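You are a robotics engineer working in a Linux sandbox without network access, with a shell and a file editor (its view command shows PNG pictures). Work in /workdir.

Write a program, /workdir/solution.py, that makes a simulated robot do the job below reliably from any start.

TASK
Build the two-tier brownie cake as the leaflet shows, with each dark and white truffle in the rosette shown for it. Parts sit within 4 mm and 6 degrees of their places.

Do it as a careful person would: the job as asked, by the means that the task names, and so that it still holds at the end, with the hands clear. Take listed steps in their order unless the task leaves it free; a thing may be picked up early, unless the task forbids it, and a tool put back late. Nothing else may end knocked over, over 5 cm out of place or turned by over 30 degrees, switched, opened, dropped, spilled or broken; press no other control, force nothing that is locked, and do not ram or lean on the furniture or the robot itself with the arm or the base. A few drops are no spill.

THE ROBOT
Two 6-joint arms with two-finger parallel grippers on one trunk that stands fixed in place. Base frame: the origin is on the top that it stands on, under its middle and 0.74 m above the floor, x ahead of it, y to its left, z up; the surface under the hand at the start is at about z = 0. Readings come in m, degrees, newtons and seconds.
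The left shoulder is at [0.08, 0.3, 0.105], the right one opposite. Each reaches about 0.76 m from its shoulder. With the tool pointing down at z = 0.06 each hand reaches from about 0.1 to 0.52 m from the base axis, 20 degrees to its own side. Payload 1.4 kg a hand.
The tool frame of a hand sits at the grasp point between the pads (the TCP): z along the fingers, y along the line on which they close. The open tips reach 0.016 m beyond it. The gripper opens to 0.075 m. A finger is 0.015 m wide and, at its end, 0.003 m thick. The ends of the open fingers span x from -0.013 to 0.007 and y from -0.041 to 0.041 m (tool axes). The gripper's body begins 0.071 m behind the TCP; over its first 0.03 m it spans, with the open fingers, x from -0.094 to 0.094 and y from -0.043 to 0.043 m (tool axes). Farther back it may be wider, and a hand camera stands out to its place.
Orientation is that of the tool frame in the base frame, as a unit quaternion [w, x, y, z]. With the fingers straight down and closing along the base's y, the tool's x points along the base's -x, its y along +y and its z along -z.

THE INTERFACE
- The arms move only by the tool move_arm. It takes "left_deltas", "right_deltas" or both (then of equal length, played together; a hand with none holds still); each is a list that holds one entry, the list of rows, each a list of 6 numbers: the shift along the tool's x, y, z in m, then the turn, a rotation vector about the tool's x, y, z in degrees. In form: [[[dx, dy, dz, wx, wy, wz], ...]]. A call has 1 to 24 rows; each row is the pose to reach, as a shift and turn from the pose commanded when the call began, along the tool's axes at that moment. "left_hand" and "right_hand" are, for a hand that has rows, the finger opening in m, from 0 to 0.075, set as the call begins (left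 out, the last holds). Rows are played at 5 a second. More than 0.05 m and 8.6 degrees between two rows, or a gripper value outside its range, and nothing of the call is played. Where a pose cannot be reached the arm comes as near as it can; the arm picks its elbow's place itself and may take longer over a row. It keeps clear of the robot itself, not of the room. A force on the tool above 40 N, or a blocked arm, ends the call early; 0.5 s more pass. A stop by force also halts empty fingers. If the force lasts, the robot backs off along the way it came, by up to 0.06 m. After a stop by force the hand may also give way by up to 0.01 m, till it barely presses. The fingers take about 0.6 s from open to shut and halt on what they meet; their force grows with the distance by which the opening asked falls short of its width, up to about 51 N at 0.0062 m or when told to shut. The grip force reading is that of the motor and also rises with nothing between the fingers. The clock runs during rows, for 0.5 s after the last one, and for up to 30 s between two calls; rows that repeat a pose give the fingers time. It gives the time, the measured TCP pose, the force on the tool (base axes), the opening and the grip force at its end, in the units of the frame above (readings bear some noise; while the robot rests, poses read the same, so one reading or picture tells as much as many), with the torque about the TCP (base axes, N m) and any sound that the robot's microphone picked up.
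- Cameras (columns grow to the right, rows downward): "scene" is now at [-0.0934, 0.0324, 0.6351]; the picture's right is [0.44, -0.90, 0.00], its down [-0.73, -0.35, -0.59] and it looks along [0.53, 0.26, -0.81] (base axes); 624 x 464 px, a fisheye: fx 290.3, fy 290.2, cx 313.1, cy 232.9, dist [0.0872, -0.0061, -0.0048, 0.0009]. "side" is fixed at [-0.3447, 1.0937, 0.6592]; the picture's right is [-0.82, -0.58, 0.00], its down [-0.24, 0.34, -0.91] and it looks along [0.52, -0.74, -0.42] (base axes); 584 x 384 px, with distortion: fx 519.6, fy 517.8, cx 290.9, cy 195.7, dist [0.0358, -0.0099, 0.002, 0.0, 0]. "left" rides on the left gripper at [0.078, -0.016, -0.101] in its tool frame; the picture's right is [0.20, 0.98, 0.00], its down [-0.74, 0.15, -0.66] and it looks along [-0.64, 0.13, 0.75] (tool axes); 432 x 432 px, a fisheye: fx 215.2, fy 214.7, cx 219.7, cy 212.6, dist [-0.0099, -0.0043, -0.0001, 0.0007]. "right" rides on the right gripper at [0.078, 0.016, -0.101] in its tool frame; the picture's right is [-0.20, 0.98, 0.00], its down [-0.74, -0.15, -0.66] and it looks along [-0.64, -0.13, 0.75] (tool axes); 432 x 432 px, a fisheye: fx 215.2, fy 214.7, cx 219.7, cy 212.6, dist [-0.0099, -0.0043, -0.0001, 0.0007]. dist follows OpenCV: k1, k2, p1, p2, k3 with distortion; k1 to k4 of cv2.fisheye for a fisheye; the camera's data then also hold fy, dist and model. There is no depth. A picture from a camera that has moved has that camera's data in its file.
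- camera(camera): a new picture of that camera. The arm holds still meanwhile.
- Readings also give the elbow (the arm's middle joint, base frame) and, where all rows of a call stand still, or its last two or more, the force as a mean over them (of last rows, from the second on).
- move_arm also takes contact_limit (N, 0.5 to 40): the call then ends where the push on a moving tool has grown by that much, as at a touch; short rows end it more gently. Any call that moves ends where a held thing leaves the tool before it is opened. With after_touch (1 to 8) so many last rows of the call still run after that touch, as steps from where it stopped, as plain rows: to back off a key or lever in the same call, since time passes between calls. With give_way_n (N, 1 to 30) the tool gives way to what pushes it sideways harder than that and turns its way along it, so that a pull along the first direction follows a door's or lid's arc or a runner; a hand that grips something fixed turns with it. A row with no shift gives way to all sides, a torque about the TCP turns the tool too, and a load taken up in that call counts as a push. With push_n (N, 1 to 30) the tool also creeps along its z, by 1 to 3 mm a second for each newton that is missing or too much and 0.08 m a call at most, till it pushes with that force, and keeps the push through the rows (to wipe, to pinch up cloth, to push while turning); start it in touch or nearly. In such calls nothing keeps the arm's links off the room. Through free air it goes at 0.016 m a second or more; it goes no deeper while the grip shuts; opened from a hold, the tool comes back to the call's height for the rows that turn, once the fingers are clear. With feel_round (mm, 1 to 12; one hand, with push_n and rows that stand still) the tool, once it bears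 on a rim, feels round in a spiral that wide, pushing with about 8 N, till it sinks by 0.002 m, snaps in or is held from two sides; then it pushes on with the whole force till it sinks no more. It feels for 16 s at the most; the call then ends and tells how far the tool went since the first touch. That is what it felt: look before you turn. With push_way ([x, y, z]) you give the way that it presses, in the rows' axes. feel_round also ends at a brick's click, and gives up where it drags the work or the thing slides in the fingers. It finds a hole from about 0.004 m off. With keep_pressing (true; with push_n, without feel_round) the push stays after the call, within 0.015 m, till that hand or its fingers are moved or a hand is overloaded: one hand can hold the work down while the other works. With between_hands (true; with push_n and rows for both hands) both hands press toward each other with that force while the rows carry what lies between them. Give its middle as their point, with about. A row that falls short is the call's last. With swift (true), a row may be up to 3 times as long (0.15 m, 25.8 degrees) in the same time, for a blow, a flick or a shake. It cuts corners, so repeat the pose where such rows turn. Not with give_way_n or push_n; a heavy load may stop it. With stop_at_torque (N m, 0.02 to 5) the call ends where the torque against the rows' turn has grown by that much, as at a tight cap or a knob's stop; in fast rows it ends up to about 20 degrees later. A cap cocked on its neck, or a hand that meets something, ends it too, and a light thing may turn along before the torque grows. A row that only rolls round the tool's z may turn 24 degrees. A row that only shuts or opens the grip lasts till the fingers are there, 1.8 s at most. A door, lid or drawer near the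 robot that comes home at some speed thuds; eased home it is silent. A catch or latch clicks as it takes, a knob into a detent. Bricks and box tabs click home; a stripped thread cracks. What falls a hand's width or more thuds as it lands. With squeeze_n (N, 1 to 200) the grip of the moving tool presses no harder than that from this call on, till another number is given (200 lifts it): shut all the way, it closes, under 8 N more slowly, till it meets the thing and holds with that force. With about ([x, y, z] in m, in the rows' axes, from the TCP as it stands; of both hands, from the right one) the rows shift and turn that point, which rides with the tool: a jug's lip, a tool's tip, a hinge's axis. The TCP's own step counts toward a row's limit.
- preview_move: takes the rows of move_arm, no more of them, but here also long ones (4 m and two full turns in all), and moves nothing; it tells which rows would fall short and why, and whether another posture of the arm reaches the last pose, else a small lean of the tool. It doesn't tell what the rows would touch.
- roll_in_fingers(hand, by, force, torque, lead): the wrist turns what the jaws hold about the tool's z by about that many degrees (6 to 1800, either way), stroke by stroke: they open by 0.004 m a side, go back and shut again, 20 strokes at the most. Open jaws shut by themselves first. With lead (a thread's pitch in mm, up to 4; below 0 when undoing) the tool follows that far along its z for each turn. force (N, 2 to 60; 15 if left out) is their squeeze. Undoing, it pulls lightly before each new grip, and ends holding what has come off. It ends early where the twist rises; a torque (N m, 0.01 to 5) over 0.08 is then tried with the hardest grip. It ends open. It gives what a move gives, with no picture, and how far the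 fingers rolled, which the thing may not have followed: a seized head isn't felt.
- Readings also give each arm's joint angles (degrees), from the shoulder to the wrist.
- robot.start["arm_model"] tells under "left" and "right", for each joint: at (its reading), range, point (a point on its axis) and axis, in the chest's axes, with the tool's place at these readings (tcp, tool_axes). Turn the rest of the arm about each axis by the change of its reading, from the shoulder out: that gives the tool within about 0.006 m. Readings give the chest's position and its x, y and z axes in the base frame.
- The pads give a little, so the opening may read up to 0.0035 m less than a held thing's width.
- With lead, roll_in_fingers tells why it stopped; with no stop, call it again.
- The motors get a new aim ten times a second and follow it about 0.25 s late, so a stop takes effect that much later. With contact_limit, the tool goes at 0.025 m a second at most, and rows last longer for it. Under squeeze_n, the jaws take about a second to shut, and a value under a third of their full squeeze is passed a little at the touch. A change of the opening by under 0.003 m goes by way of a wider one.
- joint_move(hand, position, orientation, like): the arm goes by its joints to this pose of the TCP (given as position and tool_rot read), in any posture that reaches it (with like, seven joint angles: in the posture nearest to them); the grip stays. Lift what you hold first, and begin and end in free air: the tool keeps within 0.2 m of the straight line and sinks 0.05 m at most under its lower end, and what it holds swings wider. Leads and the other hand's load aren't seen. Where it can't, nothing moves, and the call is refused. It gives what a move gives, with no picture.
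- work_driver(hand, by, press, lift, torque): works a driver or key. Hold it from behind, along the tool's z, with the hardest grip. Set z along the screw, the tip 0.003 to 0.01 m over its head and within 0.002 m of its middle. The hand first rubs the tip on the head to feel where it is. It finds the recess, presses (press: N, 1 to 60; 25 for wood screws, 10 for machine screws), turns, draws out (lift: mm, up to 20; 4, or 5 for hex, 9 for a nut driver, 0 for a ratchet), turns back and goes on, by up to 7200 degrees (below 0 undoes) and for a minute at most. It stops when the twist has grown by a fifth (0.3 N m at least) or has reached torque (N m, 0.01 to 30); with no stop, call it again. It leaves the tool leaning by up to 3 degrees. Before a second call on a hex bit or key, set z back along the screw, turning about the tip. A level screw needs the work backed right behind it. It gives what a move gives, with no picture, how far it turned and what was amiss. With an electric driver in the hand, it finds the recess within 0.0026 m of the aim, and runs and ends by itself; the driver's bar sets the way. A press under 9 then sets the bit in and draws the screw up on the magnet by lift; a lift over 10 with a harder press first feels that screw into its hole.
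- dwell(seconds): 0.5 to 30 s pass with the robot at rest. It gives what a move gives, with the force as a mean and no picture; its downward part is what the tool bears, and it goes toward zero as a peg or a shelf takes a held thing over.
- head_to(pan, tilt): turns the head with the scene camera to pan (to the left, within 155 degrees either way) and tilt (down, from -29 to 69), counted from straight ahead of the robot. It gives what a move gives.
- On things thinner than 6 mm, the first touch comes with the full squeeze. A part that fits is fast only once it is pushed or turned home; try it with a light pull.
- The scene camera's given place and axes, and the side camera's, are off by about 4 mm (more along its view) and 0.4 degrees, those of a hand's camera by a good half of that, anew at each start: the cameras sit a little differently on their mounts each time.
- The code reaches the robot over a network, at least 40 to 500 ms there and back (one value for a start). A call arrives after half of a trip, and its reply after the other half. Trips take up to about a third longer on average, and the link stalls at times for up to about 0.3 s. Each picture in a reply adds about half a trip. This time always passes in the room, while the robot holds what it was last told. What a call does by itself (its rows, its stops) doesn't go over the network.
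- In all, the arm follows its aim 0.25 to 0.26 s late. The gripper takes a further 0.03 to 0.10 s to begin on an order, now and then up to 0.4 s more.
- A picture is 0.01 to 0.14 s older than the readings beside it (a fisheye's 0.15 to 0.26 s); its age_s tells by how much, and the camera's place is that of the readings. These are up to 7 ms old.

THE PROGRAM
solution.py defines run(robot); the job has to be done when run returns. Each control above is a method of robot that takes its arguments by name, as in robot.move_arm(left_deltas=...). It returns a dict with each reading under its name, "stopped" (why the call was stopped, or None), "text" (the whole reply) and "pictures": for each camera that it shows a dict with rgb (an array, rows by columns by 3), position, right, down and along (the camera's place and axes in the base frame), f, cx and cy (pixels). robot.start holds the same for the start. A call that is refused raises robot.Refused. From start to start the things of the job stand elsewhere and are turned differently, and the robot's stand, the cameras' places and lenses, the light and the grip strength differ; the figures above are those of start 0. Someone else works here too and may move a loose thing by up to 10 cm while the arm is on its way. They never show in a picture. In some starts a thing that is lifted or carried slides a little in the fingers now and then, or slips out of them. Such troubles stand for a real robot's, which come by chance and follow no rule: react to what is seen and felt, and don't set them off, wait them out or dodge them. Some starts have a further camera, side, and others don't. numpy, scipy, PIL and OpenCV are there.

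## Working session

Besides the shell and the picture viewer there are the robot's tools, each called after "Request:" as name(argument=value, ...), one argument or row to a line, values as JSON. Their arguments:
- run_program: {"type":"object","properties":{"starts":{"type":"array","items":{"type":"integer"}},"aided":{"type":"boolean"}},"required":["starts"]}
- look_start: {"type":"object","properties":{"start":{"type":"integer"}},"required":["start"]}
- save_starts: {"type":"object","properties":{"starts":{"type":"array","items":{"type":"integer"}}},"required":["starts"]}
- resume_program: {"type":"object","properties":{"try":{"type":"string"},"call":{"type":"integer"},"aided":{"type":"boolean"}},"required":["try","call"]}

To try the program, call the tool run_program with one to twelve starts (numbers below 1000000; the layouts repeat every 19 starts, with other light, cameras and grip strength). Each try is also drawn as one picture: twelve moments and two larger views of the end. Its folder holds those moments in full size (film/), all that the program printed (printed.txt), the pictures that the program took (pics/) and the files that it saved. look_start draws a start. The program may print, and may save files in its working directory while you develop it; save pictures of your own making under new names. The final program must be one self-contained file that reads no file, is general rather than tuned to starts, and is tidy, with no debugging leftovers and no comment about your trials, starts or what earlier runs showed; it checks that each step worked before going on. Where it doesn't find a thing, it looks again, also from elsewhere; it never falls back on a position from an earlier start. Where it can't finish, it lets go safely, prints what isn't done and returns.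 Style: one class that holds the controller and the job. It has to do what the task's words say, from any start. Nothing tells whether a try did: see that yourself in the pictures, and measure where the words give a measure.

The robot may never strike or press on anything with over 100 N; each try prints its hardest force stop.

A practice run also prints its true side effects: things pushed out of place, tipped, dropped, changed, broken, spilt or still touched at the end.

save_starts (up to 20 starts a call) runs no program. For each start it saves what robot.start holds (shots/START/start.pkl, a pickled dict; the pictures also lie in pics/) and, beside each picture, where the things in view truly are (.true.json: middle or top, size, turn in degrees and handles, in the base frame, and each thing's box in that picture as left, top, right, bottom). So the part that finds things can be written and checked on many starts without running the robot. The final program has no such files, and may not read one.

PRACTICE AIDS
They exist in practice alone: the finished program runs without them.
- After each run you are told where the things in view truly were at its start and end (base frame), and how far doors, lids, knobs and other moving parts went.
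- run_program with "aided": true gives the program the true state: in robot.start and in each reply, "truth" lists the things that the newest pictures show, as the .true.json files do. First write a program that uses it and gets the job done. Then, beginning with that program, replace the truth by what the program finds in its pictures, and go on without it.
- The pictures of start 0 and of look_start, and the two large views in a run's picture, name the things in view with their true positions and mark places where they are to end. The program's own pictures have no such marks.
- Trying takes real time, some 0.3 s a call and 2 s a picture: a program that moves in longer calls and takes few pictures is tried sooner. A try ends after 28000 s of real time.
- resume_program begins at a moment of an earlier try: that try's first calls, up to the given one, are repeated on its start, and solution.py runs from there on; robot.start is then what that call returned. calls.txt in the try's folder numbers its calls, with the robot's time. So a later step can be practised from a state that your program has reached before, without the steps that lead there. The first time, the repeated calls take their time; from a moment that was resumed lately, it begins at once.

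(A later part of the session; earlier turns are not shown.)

Request:
run_program(
  starts=[59,79,68,62,72,74,67,58,70,71,75,69],
  aided=true,
)

```text
start 59: the program ran to its end; ended at 2341 s after 911 calls; force stops 0; side effects: none; picture: runs/018_start59/film.png
truly, at the start (base frame, m): glazed brownie cake middle [0.286, 0.344, 0.031], turned -115.0 degrees; cake pillar middle [0.46, 0.66, 0.052], turned -90.0 degrees; cake pillar middle [0.46, 0.615, 0.052], turned -90.0 degrees; cake pillar middle [0.46, 0.57, 0.052], turned -90.0 degrees; tier plate middle [0.084, 0.583, 0.031], turned 173.0 degrees; brownie layer middle [0.313, 0.76, 0.01], turned -20.0 degrees; coffee sponge layer middle [0.602, 0.067, 0.01], turned 82.0 degrees; iced top layer middle [0.249, 0.123, 0.013], turned -53.0 degrees; pink candle middle [0.385, 0.005, 0.039], turned -90.0 degrees; chocolate plaque middle [0.385, -0.044, 0.022], turned -90.0 degrees; dark truffle middle [0.507, 0.335, 0.011], turned -69.0 degrees; white truffle middle [0.314, -0.077, 0.011], turned 115.0 degrees; dark truffle middle [0.482, 0.155, 0.011], turned -109.0 degrees; white truffle middle [0.287, -0.021, 0.011], turned -3.0 degrees; dark truffle middle [0.107, 0.055, 0.011], turned 28.0 degrees; white truffle middle [0.369, 0.149, 0.011], turned 151.0 degrees
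truly, at the end (base frame, m): glazed brownie cake middle [0.354, 0.312, 0.031], turned -115.0 degrees; cake pillar middle [0.327, 0.293, 0.064], turned -144.0 degrees; cake pillar middle [0.351, 0.345, 0.064], turned -130.0 degrees; cake pillar middle [0.384, 0.298, 0.064], turned -144.0 degrees; tier plate middle [0.355, 0.312, 0.133], turned 125.0 degrees; brownie layer middle [0.354, 0.311, 0.126], turned -85.0 degrees; coffee sponge layer middle [0.355, 0.312, 0.146], turned 119.0 degrees; iced top layer middle [0.355, 0.312, 0.169], turned 12.0 degrees; pink candle middle [0.355, 0.312, 0.199], turned -41.0 degrees; chocolate plaque middle [0.275, 0.347, 0.07], turned -115.0 degrees; dark truffle middle [0.278, 0.306, 0.063], turned -82.0 degrees; white truffle middle [0.309, 0.374, 0.063], turned 161.0 degrees; dark truffle middle [0.386, 0.381, 0.063], turned -73.0 degrees; white truffle middle [0.429, 0.319, 0.063], turned 45.0 degrees; dark truffle middle [0.397, 0.25, 0.063], turned 94.0 degrees; white truffle middle [0.322, 0.243, 0.063], turned 143.0 degrees
1[911 2341s] cpu 92 troubles 0

start 79: the program ran to its end; ended at 925 s after 470 calls; force stops 0; side effects: none; picture: runs/018_start79/film.png
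truly, at the start (base frame, m): glazed brownie cake middle [0.343, 0.054, 0.031], turned -90.0 degrees; cake pillar middle [0.46, 0.36, 0.052], turned -90.0 degrees; cake pillar middle [0.46, 0.315, 0.052], turned -90.0 degrees; cake pillar middle [0.46, 0.27, 0.052], turned -90.0 degrees; tier plate middle [0.243, 0.294, 0.031], turned -145.0 degrees; brownie layer middle [0.627, 0.328, 0.01], turned 7.0 degrees; coffee sponge layer middle [0.553, -0.314, 0.01], turned -5.0 degrees; iced top layer middle [0.443, -0.149, 0.013], turned 117.0 degrees; pink candle middle [0.385, -0.295, 0.039], turned -90.0 degrees; chocolate plaque middle [0.385, -0.344, 0.022], turned -90.0 degrees; dark truffle middle [0.507, 0.066, 0.011], turned -177.0 degrees; white truffle middle [0.176, -0.249, 0.011], turned 91.0 degrees; dark truffle middle [0.298, -0.341, 0.011], turned -20.0 degrees; white truffle middle [0.432, -0.247, 0.011], turned 96.0 degrees; dark truffle middle [0.255, -0.38, 0.011], turned 0.0 degrees; white truffle middle [0.189, -0.127, 0.011], turned -83.0 degrees
truly, at the end (base frame, m): glazed brownie cake middle [0.343, 0.054, 0.031], turned -90.0 degrees; cake pillar middle [0.376, 0.054, 0.064], turned 167.0 degrees; cake pillar middle [0.327, 0.025, 0.064], turned -134.0 degrees; cake pillar middle [0.326, 0.083, 0.064], turned -73.0 degrees; tier plate middle [0.343, 0.055, 0.133], turned -89.0 degrees; brownie layer middle [0.342, 0.055, 0.126], turned -37.0 degrees; coffee sponge layer middle [0.343, 0.054, 0.146], turned 54.0 degrees; iced top layer middle [0.342, 0.054, 0.169], turned 148.0 degrees; pink candle middle [0.343, 0.054, 0.199], turned -44.0 degrees; chocolate plaque middle [0.256, 0.053, 0.07], turned -89.0 degrees; dark truffle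 middle [0.408, 0.017, 0.063], turned 168.0 degrees; white truffle middle [0.277, 0.092, 0.063], turned 163.0 degrees; dark truffle middle [0.342, 0.13, 0.063], turned -11.0 degrees; white truffle middle [0.408, 0.093, 0.063], turned 119.0 degrees; dark truffle middle [0.276, 0.016, 0.063], turned 46.0 degrees; white truffle middle [0.343, -0.022, 0.063], turned -54.0 degrees
1[470 925s] cpu 35 troubles 0

start 68: the program ran to its end; ended at 692 s after 272 calls; force stops 0; side effects: none; picture: runs/018_start68/film.png
truly, at the start (base frame, m): glazed brownie cake middle [0.334, 0.135, 0.031], turned -91.0 degrees; cake pillar middle [0.46, 0.46, 0.052], turned -90.0 degrees; cake pillar middle [0.46, 0.415, 0.052], turned -90.0 degrees; cake pillar middle [0.46, 0.37, 0.052], turned -90.0 degrees; tier plate middle [0.328, 0.347, 0.031], turned 39.0 degrees; brownie layer middle [0.181, 0.368, 0.01], turned 112.0 degrees; coffee sponge layer middle [0.299, -0.111, 0.01], turned -105.0 degrees; iced top layer middle [0.509, 0.084, 0.013], turned 103.0 degrees; pink candle middle [0.385, -0.195, 0.039], turned -90.0 degrees; chocolate plaque middle [0.385, -0.244, 0.022], turned -90.0 degrees; dark truffle middle [0.45, -0.022, 0.011], turned -156.0 degrees; white truffle middle [0.428, -0.357, 0.011], turned -11.0 degrees; dark truffle middle [0.59, -0.06, 0.011], turned 141.0 degrees; white truffle middle [0.246, -0.33, 0.011], turned 98.0 degrees; dark truffle middle [0.435, -0.122, 0.011], turned -21.0 degrees; white truffle middle [0.251, -0.229, 0.011], turned -19.0 degrees
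truly, at the end (base frame, m): glazed brownie cake middle [0.334, 0.135, 0.031], turned -91.0 degrees; cake pillar middle [0.367, 0.135, 0.064], turned 178.0 degrees; cake pillar middle [0.319, 0.164, 0.064], turned 179.0 degrees; cake pillar middle [0.317, 0.107, 0.064], turned -136.0 degrees; tier plate middle [0.328, 0.347, 0.031], turned 39.0 degrees; brownie layer middle [0.181, 0.368, 0.01], turned 112.0 degrees; coffee sponge layer middle [0.299, -0.111, 0.01], turned -105.0 degrees; iced top layer middle [0.509, 0.084, 0.013], turned 103.0 degrees; pink candle middle [0.385, -0.195, 0.039], turned -90.0 degrees; chocolate plaque middle [0.385, -0.244, 0.022], turned -90.0 degrees; dark truffle middle [0.399, 0.096, 0.063], turned 172.0 degrees; white truffle middle [0.332, 0.059, 0.063], turned 75.0 degrees; dark truffle middle [0.59, -0.06, 0.011], turned 141.0 degrees; white truffle middle [0.149, -0.351, 0.011], turned 118.0 degrees; dark truffle middle [0.337, 0.211, 0.063], turned -8.0 degrees; white truffle middle [0.401, 0.171, 0.063], turned 27.0 degrees
Not done: white truffle, dark truffle, plaque, tier plate, brownie layer, coffee sponge layer, iced top layer, candle
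1[272 692s] cpu 140 troubles 10

start 62: the program ran to its end; ended at 963 s after 500 calls; force stops 0; side effects: none; picture: runs/018_start62/film.png
truly, at the start (base frame, m): glazed brownie cake middle [0.31, 0.2, 0.031], turned -176.0 degrees; cake pillar middle [0.46, 0.56, 0.052], turned -90.0 degrees; cake pillar middle [0.46, 0.515, 0.052], turned -90.0 degrees; cake pillar middle [0.46, 0.47, 0.052], turned -90.0 degrees; tier plate middle [0.145, 0.435, 0.031], turned -154.0 degrees; brownie layer middle [0.599, 0.577, 0.01], turned 6.0 degrees; coffee sponge layer middle [0.569, -0.04, 0.01], turned 76.0 degrees; iced top layer middle [0.534, -0.17, 0.013], turned 37.0 degrees; pink candle middle [0.385, -0.095, 0.039], turned -90.0 degrees; chocolate plaque middle [0.385, -0.144, 0.022], turned -90.0 degrees; dark truffle middle [0.479, 0.087, 0.011], turned -22.0 degrees; white truffle middle [0.12, -0.041, 0.011], turned 27.0 degrees; dark truffle middle [0.304, -0.054, 0.011], turned -111.0 degrees; white truffle middle [0.106, 0.007, 0.011], turned -119.0 degrees; dark truffle middle [0.456, -0.065, 0.011], turned 38.0 degrees; white truffle middle [0.488, 0.241, 0.011], turned -150.0 degrees
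truly, at the end (base frame, m): glazed brownie cake middle [0.31, 0.2, 0.031], turned -176.0 degrees; cake pillar middle [0.28, 0.214, 0.064], turned -145.0 degrees; cake pillar middle [0.337, 0.219, 0.064], turned -162.0 degrees; cake pillar middle [0.312, 0.167, 0.064], turned -175.0 degrees; tier plate middle [0.31, 0.2, 0.133], turned -176.0 degrees; brownie layer middle [0.31, 0.2, 0.126], turned -50.0 degrees; coffee sponge layer middle [0.309, 0.2, 0.146], turned 82.0 degrees; iced top layer middle [0.31, 0.199, 0.169], turned 72.0 degrees; pink candle middle [0.31, 0.199, 0.199], turned -72.0 degrees; chocolate plaque middle [0.304, 0.287, 0.07], turned -176.0 degrees; dark truffle middle [0.386, 0.207, 0.063], turned 14.0 degrees; white truffle middle [0.354, 0.137, 0.063], turned 79.0 degrees; dark truffle middle [0.276, 0.132, 0.063], turned -135.0 degrees; white truffle middle [0.233, 0.194, 0.063], turned -25.0 degrees; dark truffle middle [0.267, 0.262, 0.063], turned 36.0 degrees; white truffle middle [0.342, 0.268, 0.063], turned -98.0 degrees
1[500 963s] cpu 50 troubles 0

start 72: the program ran to its end; ended at 1090 s after 544 calls; force stops 0; side effects: none; picture: runs/018_start72/film.png
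truly, at the start (base frame, m): glazed brownie cake middle [0.276, 0.156, 0.031], turned 93.0 degrees; cake pillar middle [0.46, 0.46, 0.052], turned -90.0 degrees; cake pillar middle [0.46, 0.415, 0.052], turned -90.0 degrees; cake pillar middle [0.46, 0.37, 0.052], turned -90.0 degrees; tier plate middle [0.284, 0.372, 0.031], turned -13.0 degrees; brownie layer middle [0.345, 0.541, 0.01], turned 10.0 degrees; coffee sponge layer middle [0.158, -0.18, 0.01], turned -2.0 degrees; iced top layer middle [0.548, -0.263, 0.013], turned -162.0 degrees; pink candle middle [0.385, -0.195, 0.039], turned -90.0 degrees; chocolate plaque middle [0.385, -0.244, 0.022], turned -90.0 degrees; dark truffle middle [0.215, -0.023, 0.011], turned -132.0 degrees; white truffle middle [0.287, -0.061, 0.011], turned -115.0 degrees; dark truffle middle [0.446, -0.182, 0.011], turned -9.0 degrees; white truffle middle [0.262, -0.116, 0.011], turned -175.0 degrees; dark truffle middle [0.403, -0.076, 0.011], turned 129.0 degrees; white truffle middle [0.434, -0.022, 0.011], turned -19.0 degrees
truly, at the end (base frame, m): glazed brownie cake middle [0.276, 0.156, 0.031], turned 93.0 degrees; cake pillar middle [0.243, 0.155, 0.064], turned 168.0 degrees; cake pillar middle [0.295, 0.128, 0.064], turned 155.0 degrees; cake pillar middle [0.292, 0.185, 0.064], turned -132.0 degrees; tier plate middle [0.277, 0.156, 0.133], turned -27.0 degrees; brownie layer middle [0.276, 0.157, 0.126], turned -38.0 degrees; coffee sponge layer middle [0.276, 0.157, 0.146], turned 76.0 degrees; iced top layer middle [0.278, 0.157, 0.169], turned -103.0 degrees; pink candle middle [0.278, 0.157, 0.199], turned -84.0 degrees; chocolate plaque middle [0.363, 0.16, 0.07], turned 93.0 degrees; dark truffle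 middle [0.208, 0.191, 0.063], turned -116.0 degrees; white truffle middle [0.273, 0.233, 0.063], turned -99.0 degrees; dark truffle middle [0.34, 0.198, 0.063], turned 68.0 degrees; white truffle middle [0.213, 0.114, 0.063], turned -141.0 degrees; dark truffle middle [0.279, 0.08, 0.063], turned 160.0 degrees; white truffle middle [0.343, 0.121, 0.063], turned -7.0 degrees
1[544 1090s] cpu 47 troubles 2

start 74: the program ran to its end; ended at 945 s after 504 calls; force stops 0; side effects: none; picture: runs/018_start74/film.png
truly, at the start (base frame, m): glazed brownie cake middle [0.354, 0.107, 0.031], turned 102.0 degrees; cake pillar middle [0.46, 0.46, 0.052], turned -90.0 degrees; cake pillar middle [0.46, 0.415, 0.052], turned -90.0 degrees; cake pillar middle [0.46, 0.37, 0.052], turned -90.0 degrees; tier plate middle [0.233, 0.344, 0.031], turned 35.0 degrees; brownie layer middle [0.351, 0.519, 0.01], turned 72.0 degrees; coffee sponge layer middle [0.169, -0.135, 0.01], turned 141.0 degrees; iced top layer middle [0.295, -0.115, 0.013], turned -26.0 degrees; pink candle middle [0.385, -0.195, 0.039], turned -90.0 degrees; chocolate plaque middle [0.385, -0.244, 0.022], turned -90.0 degrees; dark truffle middle [0.42, -0.088, 0.011], turned -15.0 degrees; white truffle middle [0.304, -0.282, 0.011], turned 153.0 degrees; dark truffle middle [0.46, -0.152, 0.011], turned -128.0 degrees; white truffle middle [0.501, -0.087, 0.011], turned -73.0 degrees; dark truffle middle [0.175, 0.021, 0.011], turned 152.0 degrees; white truffle middle [0.49, -0.275, 0.011], turned -129.0 degrees
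truly, at the end (base frame, m): glazed brownie cake middle [0.354, 0.107, 0.031], turned 102.0 degrees; cake pillar middle [0.364, 0.139, 0.064], turned -138.0 degrees; cake pillar middle [0.376, 0.083, 0.064], turned 176.0 degrees; cake pillar middle [0.322, 0.1, 0.064], turned 177.0 degrees; tier plate middle [0.353, 0.108, 0.133], turned -17.0 degrees; brownie layer middle [0.353, 0.108, 0.126], turned -4.0 degrees; coffee sponge layer middle [0.353, 0.108, 0.146], turned -176.0 degrees; iced top layer middle [0.353, 0.109, 0.169], turned 3.0 degrees; pink candle middle [0.353, 0.109, 0.199], turned -63.0 degrees; chocolate plaque middle [0.438, 0.127, 0.07], turned 102.0 degrees; dark truffle middle [0.37, 0.032, 0.063], turned 12.0 degrees; white truffle middle [0.297, 0.056, 0.063], turned -151.0 degrees; dark truffle middle [0.411, 0.157, 0.063], turned -159.0 degrees; white truffle middle [0.338, 0.181, 0.063], turned -89.0 degrees; dark truffle middle [0.281, 0.131, 0.063], turned 177.0 degrees; white truffle middle [0.427, 0.084, 0.063], turned -131.0 degrees
1[504 945s] cpu 39 troubles 0

start 67: the program ran to its end; ended at 1036 s after 480 calls; force stops 0; side effects: none; picture: runs/018_start67/film.png
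truly, at the start (base frame, m): glazed brownie cake middle [0.323, 0.147, 0.031], turned -86.0 degrees; cake pillar middle [0.46, 0.46, 0.052], turned -90.0 degrees; cake pillar middle [0.46, 0.415, 0.052], turned -90.0 degrees; cake pillar middle [0.46, 0.37, 0.052], turned -90.0 degrees; tier plate middle [0.193, 0.367, 0.031], turned -25.0 degrees; brownie layer middle [0.348, 0.374, 0.01], turned 82.0 degrees; coffee sponge layer middle [0.478, -0.086, 0.01], turned 97.0 degrees; iced top layer middle [0.18, -0.132, 0.013], turned 153.0 degrees; pink candle middle [0.385, -0.195, 0.039], turned -90.0 degrees; chocolate plaque middle [0.385, -0.244, 0.022], turned -90.0 degrees; dark truffle middle [0.514, -0.151, 0.011], turned -4.0 degrees; white truffle middle [0.454, -0.307, 0.011], turned -13.0 degrees; dark truffle middle [0.3, -0.15, 0.011], turned 124.0 degrees; white truffle middle [0.23, -0.245, 0.011], turned -74.0 degrees; dark truffle middle [0.33, -0.082, 0.011], turned 105.0 degrees; white truffle middle [0.323, -0.272, 0.011], turned -153.0 degrees
truly, at the end (base frame, m): glazed brownie cake middle [0.257, 0.153, 0.031], turned -86.0 degrees; cake pillar middle [0.242, 0.123, 0.064], turned -147.0 degrees; cake pillar middle [0.29, 0.155, 0.064], turned 170.0 degrees; cake pillar middle [0.238, 0.18, 0.064], turned -147.0 degrees; tier plate middle [0.256, 0.153, 0.133], turned -87.0 degrees; brownie layer middle [0.256, 0.153, 0.126], turned 24.0 degrees; coffee sponge layer middle [0.256, 0.153, 0.146], turned 95.0 degrees; iced top layer middle [0.257, 0.153, 0.169], turned -174.0 degrees; pink candle middle [0.257, 0.153, 0.199], turned -71.0 degrees; chocolate plaque middle [0.171, 0.144, 0.07], turned -86.0 degrees; dark truffle middle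 [0.194, 0.11, 0.063], turned 20.0 degrees; white truffle middle [0.321, 0.196, 0.063], turned 64.0 degrees; dark truffle middle [0.252, 0.228, 0.063], turned 144.0 degrees; white truffle middle [0.188, 0.186, 0.063], turned 41.0 degrees; dark truffle middle [0.325, 0.12, 0.063], turned 124.0 degrees; white truffle middle [0.263, 0.077, 0.063], turned -59.0 degrees
1[480 1036s] cpu 38 troubles 2

start 58: the program ran to its end; ended at 1045 s after 536 calls; force stops 0; side effects: none; picture: runs/018_start58/film.png
truly, at the start (base frame, m): glazed brownie cake middle [0.319, 0.134, 0.031], turned -87.0 degrees; cake pillar middle [0.46, 0.46, 0.052], turned -90.0 degrees; cake pillar middle [0.46, 0.415, 0.052], turned -90.0 degrees; cake pillar middle [0.46, 0.37, 0.052], turned -90.0 degrees; tier plate middle [0.269, 0.354, 0.031], turned 94.0 degrees; brownie layer middle [0.269, 0.474, 0.01], turned 25.0 degrees; coffee sponge layer middle [0.5, 0.089, 0.01], turned -106.0 degrees; iced top layer middle [0.227, -0.312, 0.013], turned -119.0 degrees; pink candle middle [0.385, -0.195, 0.039], turned -90.0 degrees; chocolate plaque middle [0.385, -0.244, 0.022], turned -90.0 degrees; dark truffle middle [0.344, -0.088, 0.011], turned -60.0 degrees; white truffle middle [0.119, 0.035, 0.011], turned 129.0 degrees; dark truffle middle [0.132, -0.172, 0.011], turned -57.0 degrees; white truffle middle [0.167, -0.066, 0.011], turned 26.0 degrees; dark truffle middle [0.465, -0.318, 0.011], turned -2.0 degrees; white truffle middle [0.495, -0.02, 0.011], turned 97.0 degrees
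truly, at the end (base frame, m): glazed brownie cake middle [0.319, 0.134, 0.031], turned -87.0 degrees; cake pillar middle [0.304, 0.105, 0.064], turned -162.0 degrees; cake pillar middle [0.301, 0.162, 0.064], turned -178.0 degrees; cake pillar middle [0.352, 0.135, 0.064], turned -178.0 degrees; tier plate middle [0.319, 0.134, 0.133], turned 32.0 degrees; brownie layer middle [0.318, 0.134, 0.126], turned -64.0 degrees; coffee sponge layer middle [0.318, 0.134, 0.146], turned -78.0 degrees; iced top layer middle [0.32, 0.133, 0.169], turned -24.0 degrees; pink candle middle [0.32, 0.134, 0.199], turned -57.0 degrees; chocolate plaque middle [0.232, 0.128, 0.07], turned -87.0 degrees; dark truffle middle [0.386, 0.099, 0.063], turned -12.0 degrees; white truffle middle [0.322, 0.059, 0.063], turned 161.0 degrees; dark truffle middle [0.315, 0.209, 0.063], turned 35.0 degrees; white truffle middle [0.382, 0.174, 0.063], turned 104.0 degrees; dark truffle middle [0.254, 0.092, 0.063], turned 31.0 degrees; white truffle middle [0.251, 0.169, 0.063], turned 112.0 degrees
1[536 1045s] cpu 42 troubles 4

start 70: the program ran to its end; ended at 1001 s after 510 calls; force stops 0; side effects: none; picture: runs/018_start70/film.png
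truly, at the start (base frame, m): glazed brownie cake middle [0.33, 0.15, 0.031], turned -90.0 degrees; cake pillar middle [0.46, 0.46, 0.052], turned -90.0 degrees; cake pillar middle [0.46, 0.415, 0.052], turned -90.0 degrees; cake pillar middle [0.46, 0.37, 0.052], turned -90.0 degrees; tier plate middle [0.344, 0.39, 0.031], turned 121.0 degrees; brownie layer middle [0.441, 0.577, 0.01], turned -176.0 degrees; coffee sponge layer middle [0.115, -0.008, 0.01], turned -55.0 degrees; iced top layer middle [0.375, -0.355, 0.013], turned -103.0 degrees; pink candle middle [0.385, -0.195, 0.039], turned -90.0 degrees; chocolate plaque middle [0.385, -0.244, 0.022], turned -90.0 degrees; dark truffle middle [0.479, 0.078, 0.011], turned 88.0 degrees; white truffle middle [0.136, 0.157, 0.011], turned 94.0 degrees; dark truffle middle [0.239, -0.253, 0.011], turned -81.0 degrees; white truffle middle [0.418, -0.046, 0.011], turned 162.0 degrees; dark truffle middle [0.465, -0.165, 0.011], turned 97.0 degrees; white truffle middle [0.271, -0.093, 0.011], turned 121.0 degrees
truly, at the end (base frame, m): glazed brownie cake middle [0.33, 0.15, 0.031], turned -90.0 degrees; cake pillar middle [0.363, 0.15, 0.064], turned -171.0 degrees; cake pillar middle [0.313, 0.179, 0.064], turned -166.0 degrees; cake pillar middle [0.313, 0.121, 0.064], turned -135.0 degrees; tier plate middle [0.331, 0.15, 0.133], turned 30.0 degrees; brownie layer middle [0.33, 0.15, 0.126], turned 127.0 degrees; coffee sponge layer middle [0.33, 0.15, 0.146], turned -15.0 degrees; iced top layer middle [0.331, 0.149, 0.169], turned 8.0 degrees; pink candle middle [0.332, 0.149, 0.199], turned -60.0 degrees; chocolate plaque middle [0.243, 0.149, 0.07], turned -90.0 degrees; dark truffle middle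 [0.396, 0.113, 0.063], turned 58.0 degrees; white truffle middle [0.329, 0.074, 0.063], turned -179.0 degrees; dark truffle middle [0.264, 0.111, 0.063], turned -4.0 degrees; white truffle middle [0.396, 0.187, 0.063], turned -144.0 degrees; dark truffle middle [0.331, 0.225, 0.063], turned 92.0 degrees; white truffle middle [0.264, 0.188, 0.063], turned 129.0 degrees
1[510 1001s] cpu 40 troubles 1

start 71: the program ran to its end; ended at 1169 s after 559 calls; force stops 0; side effects: none; picture: runs/018_start71/film.png
truly, at the start (base frame, m): glazed brownie cake middle [0.261, 0.144, 0.031], turned -77.0 degrees; cake pillar middle [0.46, 0.46, 0.052], turned -90.0 degrees; cake pillar middle [0.46, 0.415, 0.052], turned -90.0 degrees; cake pillar middle [0.46, 0.37, 0.052], turned -90.0 degrees; tier plate middle [0.268, 0.411, 0.031], turned 99.0 degrees; brownie layer middle [0.55, 0.398, 0.01], turned 89.0 degrees; coffee sponge layer middle [0.267, -0.082, 0.01], turned 78.0 degrees; iced top layer middle [0.489, -0.019, 0.013], turned -158.0 degrees; pink candle middle [0.385, -0.195, 0.039], turned -90.0 degrees; chocolate plaque middle [0.385, -0.244, 0.022], turned -90.0 degrees; dark truffle middle [0.335, -0.185, 0.011], turned -93.0 degrees; white truffle middle [0.273, -0.179, 0.011], turned 32.0 degrees; dark truffle middle [0.286, -0.301, 0.011], turned -77.0 degrees; white truffle middle [0.541, -0.204, 0.011], turned -66.0 degrees; dark truffle middle [0.464, -0.148, 0.011], turned -145.0 degrees; white truffle middle [0.448, 0.142, 0.011], turned 7.0 degrees
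truly, at the end (base frame, m): glazed brownie cake middle [0.261, 0.144, 0.031], turned -77.0 degrees; cake pillar middle [0.293, 0.151, 0.064], turned 178.0 degrees; cake pillar middle [0.238, 0.168, 0.064], turned 178.0 degrees; cake pillar middle [0.251, 0.113, 0.064], turned -151.0 degrees; tier plate middle [0.26, 0.145, 0.133], turned 42.0 degrees; brownie layer middle [0.259, 0.145, 0.126], turned 40.0 degrees; coffee sponge layer middle [0.259, 0.144, 0.146], turned 103.0 degrees; iced top layer middle [0.26, 0.144, 0.169], turned -159.0 degrees; pink candle middle [0.258, 0.146, 0.199], turned -62.0 degrees; chocolate plaque middle [0.177, 0.124, 0.07], turned -78.0 degrees; dark truffle middle [0.333, 0.121, 0.063], turned 13.0 degrees; white truffle middle [0.317, 0.195, 0.063], turned 45.0 degrees; dark truffle middle [0.204, 0.092, 0.063], turned -30.0 degrees; white truffle middle [0.188, 0.166, 0.063], turned -22.0 degrees; dark truffle middle [0.244, 0.217, 0.063], turned -43.0 degrees; white truffle middle [0.277, 0.07, 0.063], turned -10.0 degrees
1[559 1169s] cpu 45 troubles 3

start 75: the program ran to its end; ended at 869 s after 465 calls; force stops 0; side effects: none; picture: runs/018_start75/film.png
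truly, at the start (base frame, m): glazed brownie cake middle [0.333, 0.049, 0.031], turned -89.0 degrees; cake pillar middle [0.46, 0.36, 0.052], turned -90.0 degrees; cake pillar middle [0.46, 0.315, 0.052], turned -90.0 degrees; cake pillar middle [0.46, 0.27, 0.052], turned -90.0 degrees; tier plate middle [0.565, 0.406, 0.031], turned 108.0 degrees; brownie layer middle [0.258, 0.238, 0.01], turned 140.0 degrees; coffee sponge layer middle [0.44, -0.144, 0.01], turned 137.0 degrees; iced top layer middle [0.563, -0.242, 0.013], turned 56.0 degrees; pink candle middle [0.385, -0.295, 0.039], turned -90.0 degrees; chocolate plaque middle [0.385, -0.344, 0.022], turned -90.0 degrees; dark truffle middle [0.295, -0.105, 0.011], turned 89.0 degrees; white truffle middle [0.249, -0.33, 0.011], turned 149.0 degrees; dark truffle middle [0.169, 0.031, 0.011], turned -4.0 degrees; white truffle middle [0.298, -0.363, 0.011], turned -61.0 degrees; dark truffle middle [0.222, -0.118, 0.011], turned 93.0 degrees; white truffle middle [0.253, -0.184, 0.011], turned 167.0 degrees
truly, at the end (base frame, m): glazed brownie cake middle [0.333, 0.049, 0.031], turned -89.0 degrees; cake pillar middle [0.366, 0.049, 0.064], turned 166.0 degrees; cake pillar middle [0.316, 0.077, 0.064], turned -74.0 degrees; cake pillar middle [0.317, 0.02, 0.064], turned -133.0 degrees; tier plate middle [0.333, 0.049, 0.133], turned 30.0 degrees; brownie layer middle [0.332, 0.049, 0.126], turned 31.0 degrees; coffee sponge layer middle [0.332, 0.048, 0.146], turned 166.0 degrees; iced top layer middle [0.333, 0.048, 0.169], turned 99.0 degrees; pink candle middle [0.334, 0.048, 0.199], turned -52.0 degrees; chocolate plaque middle [0.246, 0.045, 0.07], turned -89.0 degrees; dark truffle middle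 [0.267, 0.01, 0.063], turned 79.0 degrees; white truffle middle [0.267, 0.085, 0.063], turned 149.0 degrees; dark truffle middle [0.399, 0.012, 0.063], turned 11.0 degrees; white truffle middle [0.334, -0.028, 0.063], turned 45.0 degrees; dark truffle middle [0.332, 0.124, 0.063], turned 167.0 degrees; white truffle middle [0.398, 0.088, 0.063], turned -178.0 degrees
1[465 869s] cpu 36 troubles 0

start 69: the program ran to its end; ended at 1000 s after 482 calls; force stops 0; side effects: none; picture: runs/018_start69/film.png
truly, at the start (base frame, m): glazed brownie cake middle [0.288, 0.103, 0.031], turned -91.0 degrees; cake pillar middle [0.41, 0.41, 0.052], turned -90.0 degrees; cake pillar middle [0.41, 0.365, 0.052], turned -90.0 degrees; cake pillar middle [0.41, 0.32, 0.052], turned -90.0 degrees; tier plate middle [0.533, 0.393, 0.031], turned 82.0 degrees; brownie layer middle [0.221, 0.334, 0.01], turned -99.0 degrees; coffee sponge layer middle [0.223, -0.079, 0.01], turned -166.0 degrees; iced top layer middle [0.34, -0.122, 0.013], turned 73.0 degrees; pink candle middle [0.335, -0.245, 0.039], turned -90.0 degrees; chocolate plaque middle [0.335, -0.294, 0.022], turned -90.0 degrees; dark truffle middle [0.255, -0.161, 0.011], turned 85.0 degrees; white truffle middle [0.249, -0.256, 0.011], turned -166.0 degrees; dark truffle middle [0.255, -0.317, 0.011], turned -56.0 degrees; white truffle middle [0.411, -0.255, 0.011], turned 38.0 degrees; dark truffle middle [0.46, -0.208, 0.011], turned -154.0 degrees; white truffle middle [0.349, -0.052, 0.011], turned -166.0 degrees
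truly, at the end (base frame, m): glazed brownie cake middle [0.288, 0.103, 0.031], turned -91.0 degrees; cake pillar middle [0.321, 0.103, 0.064], turned 180.0 degrees; cake pillar middle [0.272, 0.132, 0.064], turned 180.0 degrees; cake pillar middle [0.271, 0.075, 0.064], turned -135.0 degrees; tier plate middle [0.288, 0.104, 0.133], turned 30.0 degrees; brownie layer middle [0.287, 0.104, 0.126], turned 109.0 degrees; coffee sponge layer middle [0.287, 0.104, 0.146], turned -151.0 degrees; iced top layer middle [0.288, 0.104, 0.169], turned 73.0 degrees; pink candle middle [0.289, 0.104, 0.199], turned -2.0 degrees; chocolate plaque middle [0.201, 0.102, 0.07], turned -90.0 degrees; dark truffle middle [0.353, 0.065, 0.063], turned 132.0 degrees; white truffle middle [0.288, 0.027, 0.063], turned -77.0 degrees; dark truffle middle [0.222, 0.066, 0.063], turned -39.0 degrees; white truffle middle [0.222, 0.142, 0.063], turned 90.0 degrees; dark truffle middle [0.289, 0.18, 0.063], turned -92.0 degrees; white truffle middle [0.354, 0.141, 0.063], turned -111.0 degrees
1[482 1000s] cpu 35 troubles 0
```

```bash
cd /workdir; for s in 68 72 67 58 70 71 59 79 62 74 75 69; do echo "--- $s"; ./sd 18 $s 1 | grep -E "TROUBLE|RELAY|SLID|wiggle|BLOCKED|NOTE|GONE|not seen" | uniq -f1 -c | cut -c5-; done
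```

```text
--- 68
  1 [243] GONE white truffle [249.7 -332.7 0]
  1 [243] TROUBLE the white truffle is not where it was
  9 [248] TROUBLE no white truffle can be taken to its place
--- 72
  1 [210] wiggle 3.536697299760569
  1 [268] === RELAY dark truffle right pitch 8.0 cost 2.3 [340 -0]
  1 [317] === RELAY plaque right pitch 12.0 cost 2.6 [295 -45]
  1 [327] TROUBLE the fingers did not close on the plaque
  1 [334] === RELAY plaque right pitch 0.0 cost 2.6 [295 -45]
  1 [418] GONE brownie layer [340.9 542 0]
  1 [418] TROUBLE the brownie layer is not where it was
--- 67
  2 [49] TROUBLE the pillar is not where it was
  1 [277] SLID 5.987858670241875
--- 58
  1 [167] GONE dark truffle [341.7 -84.1 0]
  1 [167] TROUBLE the dark truffle is not where it was
  1 [227] GONE dark truffle [129.5 -170.8 0]
  1 [227] TROUBLE the dark truffle is not where it was
  1 [433] === RELAY iced top layer right pitch -8.0 cost 3.1 [295 -45]
  1 [450] wiggle 13.140402248665303
  1 [452] TROUBLE the iced top layer does not come down on the table
  1 [468] TROUBLE the iced top layer cannot be put in place as it was held
--- 70
  1 [151] GONE white truffle [266 -88.4 0]
  1 [151] TROUBLE the white truffle is not where it was
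  1 [171] SLID 3.627952735284254
  1 [436] SLID 4.628750211380067
--- 71
  2 [176] TROUBLE the cake is not where it was
  1 [201] SLID 3.5246211177662885
  1 [203] TROUBLE the cake is not where it was
  1 [272] === RELAY dark truffle right pitch 8.0 cost 2.7 [340 -0]
  1 [455] SLID 3.8704009308092036
--- 59
  1 [36] cake not seen 0.37 1.00
  1 [44] GONE tier plate [86.9 584 0]
  1 [64] cake not seen 0.40 1.00
  1 [76] cake not seen 0.35 1.00
  1 [84] cake not seen 0.33 1.00
  1 [92] cake not seen 0.31 1.00
  1 [100] cake not seen 0.34 1.00
  1 [109] cake not seen 0.44 1.00
  1 [117] cake not seen 0.45 1.00
  1 [125] cake not seen 0.46 1.00
  1 [170] cake not seen 0.42 0.90
  1 [176] cake not seen 0.45 0.90
  1 [182] cake not seen 0.42 0.90
  1 [188] cake not seen 0.43 0.90
  1 [194] cake not seen 0.41 0.90
  1 [200] cake not seen 0.44 0.90
  1 [208] cake not seen 0.49 0.90
  1 [214] cake not seen 0.43 0.90
  1 [220] cake not seen 0.44 0.90
  1 [255] cake not seen 0.43 0.87
  1 [261] cake not seen 0.42 0.88
  1 [267] cake not seen 0.46 0.88
  1 [273] cake not seen 0.43 0.88
  1 [279] cake not seen 0.44 0.88
  1 [285] cake not seen 0.42 0.88
  2 [293] cake not seen 0.45 0.87
  1 [305] cake not seen 0.44 0.87
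  1 [343] cake not seen 0.47 0.77
  1 [349] cake not seen 0.46 0.77
  1 [355] cake not seen 0.44 0.77
  1 [361] cake not seen 0.45 0.77
  1 [367] cake not seen 0.46 0.77
  1 [373] cake not seen 0.44 0.77
  2 [381] cake not seen 0.47 0.77
  1 [393] cake not seen 0.46 0.77
  2 [425] cake not seen 0.49 0.71
  1 [437] cake not seen 0.46 0.72
  1 [443] cake not seen 0.48 0.71
  1 [449] cake not seen 0.50 0.70
  1 [455] cake not seen 0.48 0.71
  1 [463] cake not seen 0.46 0.72
  1 [469] cake not seen 0.45 0.70
  1 [475] cake not seen 0.45 0.72
  1 [513] cake not seen 0.45 0.63
  1 [519] cake not seen 0.43 0.65
  1 [525] cake not seen 0.46 0.64
  1 [531] cake not seen 0.42 0.64
  1 [537] cake not seen 0.43 0.63
  1 [543] cake not seen 0.47 0.63
  1 [551] cake not seen 0.47 0.59
  1 [557] cake not seen 0.48 0.57
  1 [563] cake not seen 0.45 0.62
  2 [600] cake not seen 0.50 0.49
  1 [612] cake not seen 0.47 0.50
  1 [630] cake not seen 0.49 0.53
  1 [708] === RELAY plaque right pitch 16.0 cost 2.1 [295 -0]
--- 79
--- 62
  1 [294] === RELAY plaque right pitch 12.0 cost 2.3 [295 -0]
--- 74
  1 [248] GONE dark truffle [459.3 -147.4 0]
  1 [303] === RELAY plaque right pitch 12.0 cost 3.7 [385 -90]
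--- 75
  1 [48] GONE tier plate [568.1 405.2 0]
  1 [254] SLID 10.482238556048525
  1 [447] SLID 3.652522597479946
--- 69
  1 [51] GONE tier plate [532.9 396.7 0]
```

```bash
cd /workdir; ./sd 18 68 2 215 280 | cut -c1-140 | uniq -f1| head -40; ./sd 18 59 1 | grep -E "===" | cut -c1-60
```

```text
[215] see dark truffle [0.2 -0.1 -0.1 0 -0 0] s1.00 h1.00 chi 0
[217] see dark truffle [0.1 0.3 -0.2 -0 -0 0] s1.00 h1.00 chi 0
[221] at grasp [-0.2 0.7 -2.2 0.1 0.2 0.1]
[227] load [0.7 -0.6 0.1 -0.2 -1 -0.1] s0.77 h0.72 w22.7 TRUE [-3 3 -1] tilt 1 yaw -8.0
[227] load [0.1 -0.5 0.2 -0.2 -0.1 -0.1] s0.75 h0.71 w22.7 TRUE [-3 3 -1] tilt 1 yaw -8.0
[227] see cake [-0.2 -0.3 -0.2 -0 0 -0.1] s0.82 h0.53 chi 1
[229] load [0.2 0.1 0 0 -0.4 0] s0.82 h0.69 w22.7 TRUE [-3 2 -2] tilt 2 yaw -7.0
[229] load [0 0.1 0.1 0 -0 0] s0.82 h0.69 w22.7 TRUE [-3 2 -2] tilt 2 yaw -7.0
[229] see cake [-0.3 -0.1 -0.4 0 0 -0.1] s0.82 h0.50 chi 1
[232] sunk [1.2 0.2 2.2]
[233] seat [2 -0.8 1.8]
[238] see cake [-0.3 -0.7 -0.3 -0 0 -0.2] s0.79 h0.51 chi 3
[238] CHECK dark truffle [1.8 0.3 0.8 -0.4 0.4 0.1] s0.82 h0.50 TRUE [-1 2 0] tilt 0 yaw -8.0
[238] === white truffle right pitch 32.0 cost 7.2
[243] GONE white truffle [249.7 -332.7 0]
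[243] found white truffle [149.6 -349.8 0.3] m0.99 s0.69 h1.00
[243] see white truffle [-0 0.3 0.1 0 -0 0] s0.77 h1.00 chi 1
[243] TROUBLE the white truffle is not where it was
[248] TROUBLE no white truffle can be taken to its place
[272] cpu 140
[129] === pillar left pitch 32.0 cost 2.7
[223] === pillar left pitch 32.0 cost 2.7
[308] === pillar left pitch 32.0 cost 4.1
[396] === white truffle left pitch 8.0 cost 2.1
[478] === dark truffle left pitch 8.0 cost 2.0
[566] === white truffle left pitch 8.0 cost 2.4
[633] === dark truffle left pitch 8.0 cost 2.6
[659] === white truffle left pitch 16.0 cost 2.7
[684] === dark truffle left pitch 8.0 cost 2.5
[708] === RELAY plaque right pitch 16.0 cost 2.1 [295 -0]
[731] === plaque left pitch 0.0 cost 2.1
[760] === tier plate left pitch 24.0 cost 1.3
[793] === brownie layer left pitch 24.0 cost 3.9
[825] === coffee sponge layer left pitch 40.0 cost 6.3
[854] === iced top layer left pitch 24.0 cost 2.9
[881] === candle left pitch 32.0 cost 2.0
```

```bash
cd /workdir; for a in "67 277" "70 171" "70 436" "71 201" "71 455" "75 254" "75 447"; do set -- $a; echo "-- $a"; ./sd 18 $1 3 $(($2-2)) $(($2+16)) | grep -E "load|SLID|seat|BLOCK|CHECK|sunk" | cut -c1-120 | head -12; done; echo; ./sd 18 58 3 433 480 | cut -c1-130;
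```

```text
-- 67 277
[275] load [-0 0.2 0.3 0 0.5 0] s0.78 h0.72 w22.6 TRUE [-4 -1 0] tilt 1 yaw 42.0
[275] load [-0.1 0.2 0.4 0 0.1 0] s0.75 h0.72 w22.6 TRUE [-4 -1 0] tilt 1 yaw 42.0
[277] load [0.3 -0.3 0.3 -0.1 -0.2 -0] s0.75 h0.34 w22.2 TRUE [-5 -1 -2] tilt 1 yaw 41.0
[277] load [0 0.2 -6 0.1 0 0] s0.71 h0.35 w22.2 TRUE [-4 -1 5] tilt 1 yaw 41.0
[277] SLID 5.987858670241875
[279] sunk [-0.2 0.5 0.1]
[280] seat [0.2 0.6 -1.5]
[285] CHECK white truffle [1.5 1.6 1.1 -0.6 0.1 0.2] s1.00 h0.49 TRUE [-2 0 1] tilt 0 yaw 41.0
-- 70 171
[171] load [-2.8 0.2 -0.3 0.2 1.5 -0] s0.89 h0.70 w22.3 TRUE [6 -3 -1] tilt 1 yaw -179.0
[171] load [-0.6 0.6 -3.6 0.2 0.3 0] s0.86 h0.70 w22.3 TRUE [4 -3 2] tilt 1 yaw -179.0
[171] SLID 3.627952735284254
[173] load [-0.8 0.2 0.7 0.1 0.9 -0] s1.00 h0.69 w22.3 TRUE [4 -4 -1] tilt 1 yaw -179.0
[173] load [-0.5 0.2 0.4 0.1 0.2 0] s0.97 h0.69 w22.3 TRUE [3 -4 -1] tilt 1 yaw -179.0
[176] sunk [0 -0.2 3]
[178] seat [-0.1 0.1 -1.8]
[183] CHECK white truffle [0.9 -0.3 0.2 -0.1 0.4 0.1] s0.84 h0.53 TRUE [5 -5 -0] tilt 0 yaw -179.0
-- 70 436
[436] load [-1.4 0.7 -0.5 0 0.8 0.1] s0.42 h0.85 w56.7 TRUE [4 -5 -4] tilt 2 yaw -15.0
[436] load [-0.1 0.9 -4.6 0.4 -0.5 0] s0.75 h0.86 w56.7 TRUE [3 -4 1] tilt 2 yaw -15.0
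[436] SLID 4.628750211380067
[438] load [-0.2 -0 0.1 0 -0.6 -0] s0.76 h0.85 w56.7 TRUE [3 -4 0] tilt 3 yaw -15.0
[438] load [0.2 0 -0.1 0.2 -0.4 0] s0.75 h0.86 w56.7 TRUE [3 -4 0] tilt 3 yaw -15.0
[442] sunk [0.5 -0.4 20.6]
[446] seat [1.8 -0.9 -1.9]
[451] CHECK coffee sponge layer [0.8 -0.6 -1.4 -0.4 -0.1 -0.2] s0.88 h0.76 TRUE [7 -5 -2] tilt 0 yaw -15.0
-- 71 201
[201] load [-2.4 -0.2 -2.1 -0.1 1.3 -0] s0.88 h0.78 w22.0 TRUE [6 -2 -1] tilt 4 yaw -33.0
[201] load [-0.1 -0.5 -3.5 -0.3 0 -0.1] s0.91 h0.81 w22.0 TRUE [5 -4 0] tilt 4 yaw -33.0
[201] SLID 3.5246211177662885
[203] load [0 -0.1 -0 -0.1 -0 -0] s0.81 h0.44 w22.2 TRUE [4 -4 0] tilt 4 yaw -33.0
[203] load [0 -0.1 -0 -0.1 -0 -0] s0.76 h0.44 w22.2 TRUE [4 -4 0] tilt 4 yaw -33.0
[213] load [-0.2 0.1 -0.2 -0 0.8 0] s1.00 h0.81 w22.2 TRUE [4 -4 0] tilt 5 yaw -31.0
[213] load [0 0.1 -0.3 -0 0.1 0] s1.00 h0.81 w22.2 TRUE [4 -4 0] tilt 5 yaw -31.0
[215] sunk [0.1 0.8 7]
-- 71 455
[455] load [-1.5 0.3 -2.2 0 0.8 0] s0.77 h0.84 w56.7 TRUE [5 -1 -1] tilt 0 yaw 43.0
[455] load [0.6 0.5 -3.9 -0.1 -0.7 0.1] s0.86 h0.85 w56.7 TRUE [3 0 1] tilt 0 yaw 43.0
[455] SLID 3.8704009308092036
[457] load [0.9 0.1 -0.5 -0 -0.1 -0] s0.87 h0.85 w56.7 TRUE [2 0 1] tilt 1 yaw 40.0
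[457] load [0.3 0 -0.1 -0 -0.1 0] s0.87 h0.85 w56.7 TRUE [3 0 0] tilt 1 yaw 40.0
[461] sunk [1.4 -0.9 44.4]
[467] seat [2.1 -1.2 -3.6]
-- 75 254
[252] load [-1.1 0.3 -0.2 0.1 0.6 0] s0.82 h0.71 w22.3 TRUE [-1 2 -1] tilt 1 yaw 151.0
[252] load [-0.1 0.3 -0.9 0.2 0.1 0] s0.70 h0.71 w22.3 TRUE [-2 2 -0] tilt 1 yaw 151.0
[254] load [-0.7 -0.1 -0.2 -0.1 0.3 -0] s0.82 h0.34 w22.3 TRUE [-2 2 -3] tilt 1 yaw 151.0
[254] load [-0.1 -0 -10.5 -0 0 -0] s0.81 h0.42 w22.3 TRUE [-2 2 8] tilt 1 yaw 151.0
[254] SLID 10.482238556048525
[256] sunk [-1.8 -1.3 0.6]
[258] seat [0.5 -0.9 -1.6]
[263] CHECK white truffle [2.5 0.1 1 -0 0.5 0] s1.00 h0.51 TRUE [0 1 0] tilt 0 yaw 149.0
-- 75 447
[447] load [-0.4 -0.2 -0.6 -0.4 0.6 0] s0.78 h0.56 w9.4 TRUE [-2 1 -3] tilt 3 yaw -52.0
[447] load [-0.3 -0.2 -3.7 -0.4 0.2 0] s0.93 h0.59 w9.4 TRUE [-2 1 -0] tilt 3 yaw -52.0
[447] SLID 3.652522597479946
[449] load [-1.7 0.2 0.3 0.1 1.1 0] s1.00 h0.60 w9.4 TRUE [-2 2 -1] tilt 3 yaw -52.0
[449] load [-0.2 0.1 -0.4 0 0.1 0] s0.88 h0.60 w9.4 TRUE [-2 1 0] tilt 3 yaw -52.0
[454] sunk [1.6 2.4 14.4]
[458] seat [2.1 2.1 -0.5]
[463] CHECK candle [0.1 0.4 -0.5 0.2 1 -0] s0.94 h0.69 TRUE [-0 1 -0] tilt 0 yaw -52.0

[433] see tier plate [-1 0.3 1.7 0 -0.2 0.8] s0.94 h0.59 chi -1
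[433] CHECK coffee sponge layer [0.8 -0.3 -1.4 -0.3 0.3 0.9] s0.86 h0.74 TRUE [3 -3 -2] tilt 0 yaw -77.0
[433] === RELAY iced top layer right pitch -8.0 cost 3.1 [295 -45]
[437] see iced top layer [-0.3 0.1 0 0 0.1 -0.3] s0.91 h1.00 chi 2
[439] see iced top layer [-0.1 -0.1 0.1 -0 0.1 -0.1] s0.89 h1.00 chi 2
[441] at grasp [0.2 0.1 0.5 0.2 -0.2 0.1]
[447] load [1.7 0.3 0.7 -0.6 -0.5 0] s0.81 h0.89 w58.8 TRUE [2 -2 -1] tilt 1 yaw -57.0
[447] load [1.6 0.3 0.9 -0.6 -0.4 -0] s0.82 h0.89 w58.8 TRUE [3 -2 -1] tilt 1 yaw -57.0
[449] sunk [0.5 1.5 13.5]
[450] down [0.4 1.7 13.1]
[450] wiggle 13.140402248665303
[452] down [0.4 1.5 13.2]
[452] TROUBLE the iced top layer does not come down on the table
[460] load [2.3 0.4 0.9 -0.6 -0.9 0] s0.77 h0.90 w58.8 TRUE [1 -2 -0] tilt 1 yaw -77.0
[460] load [2 0.5 1.3 -0.5 -0.6 -0.1] s0.77 h0.90 w58.8 TRUE [1 -2 -1] tilt 1 yaw -77.0
[462] sunk [0.4 -0.4 4.6]
[463] down [0.2 -0.3 0.1]
[464] down [0.7 0 -0.3]
[468] TROUBLE the iced top layer cannot be put in place as it was held
[473] === iced top layer left pitch 24.0 cost 3.9
[478] see iced top layer [-0 0.1 -0.5 0.1 0.1 -0] s0.89 h1.00 chi 1
[480] see iced top layer [0.1 0.2 -0.4 0.1 0.1 0.1] s0.86 h1.00 chi 1
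```

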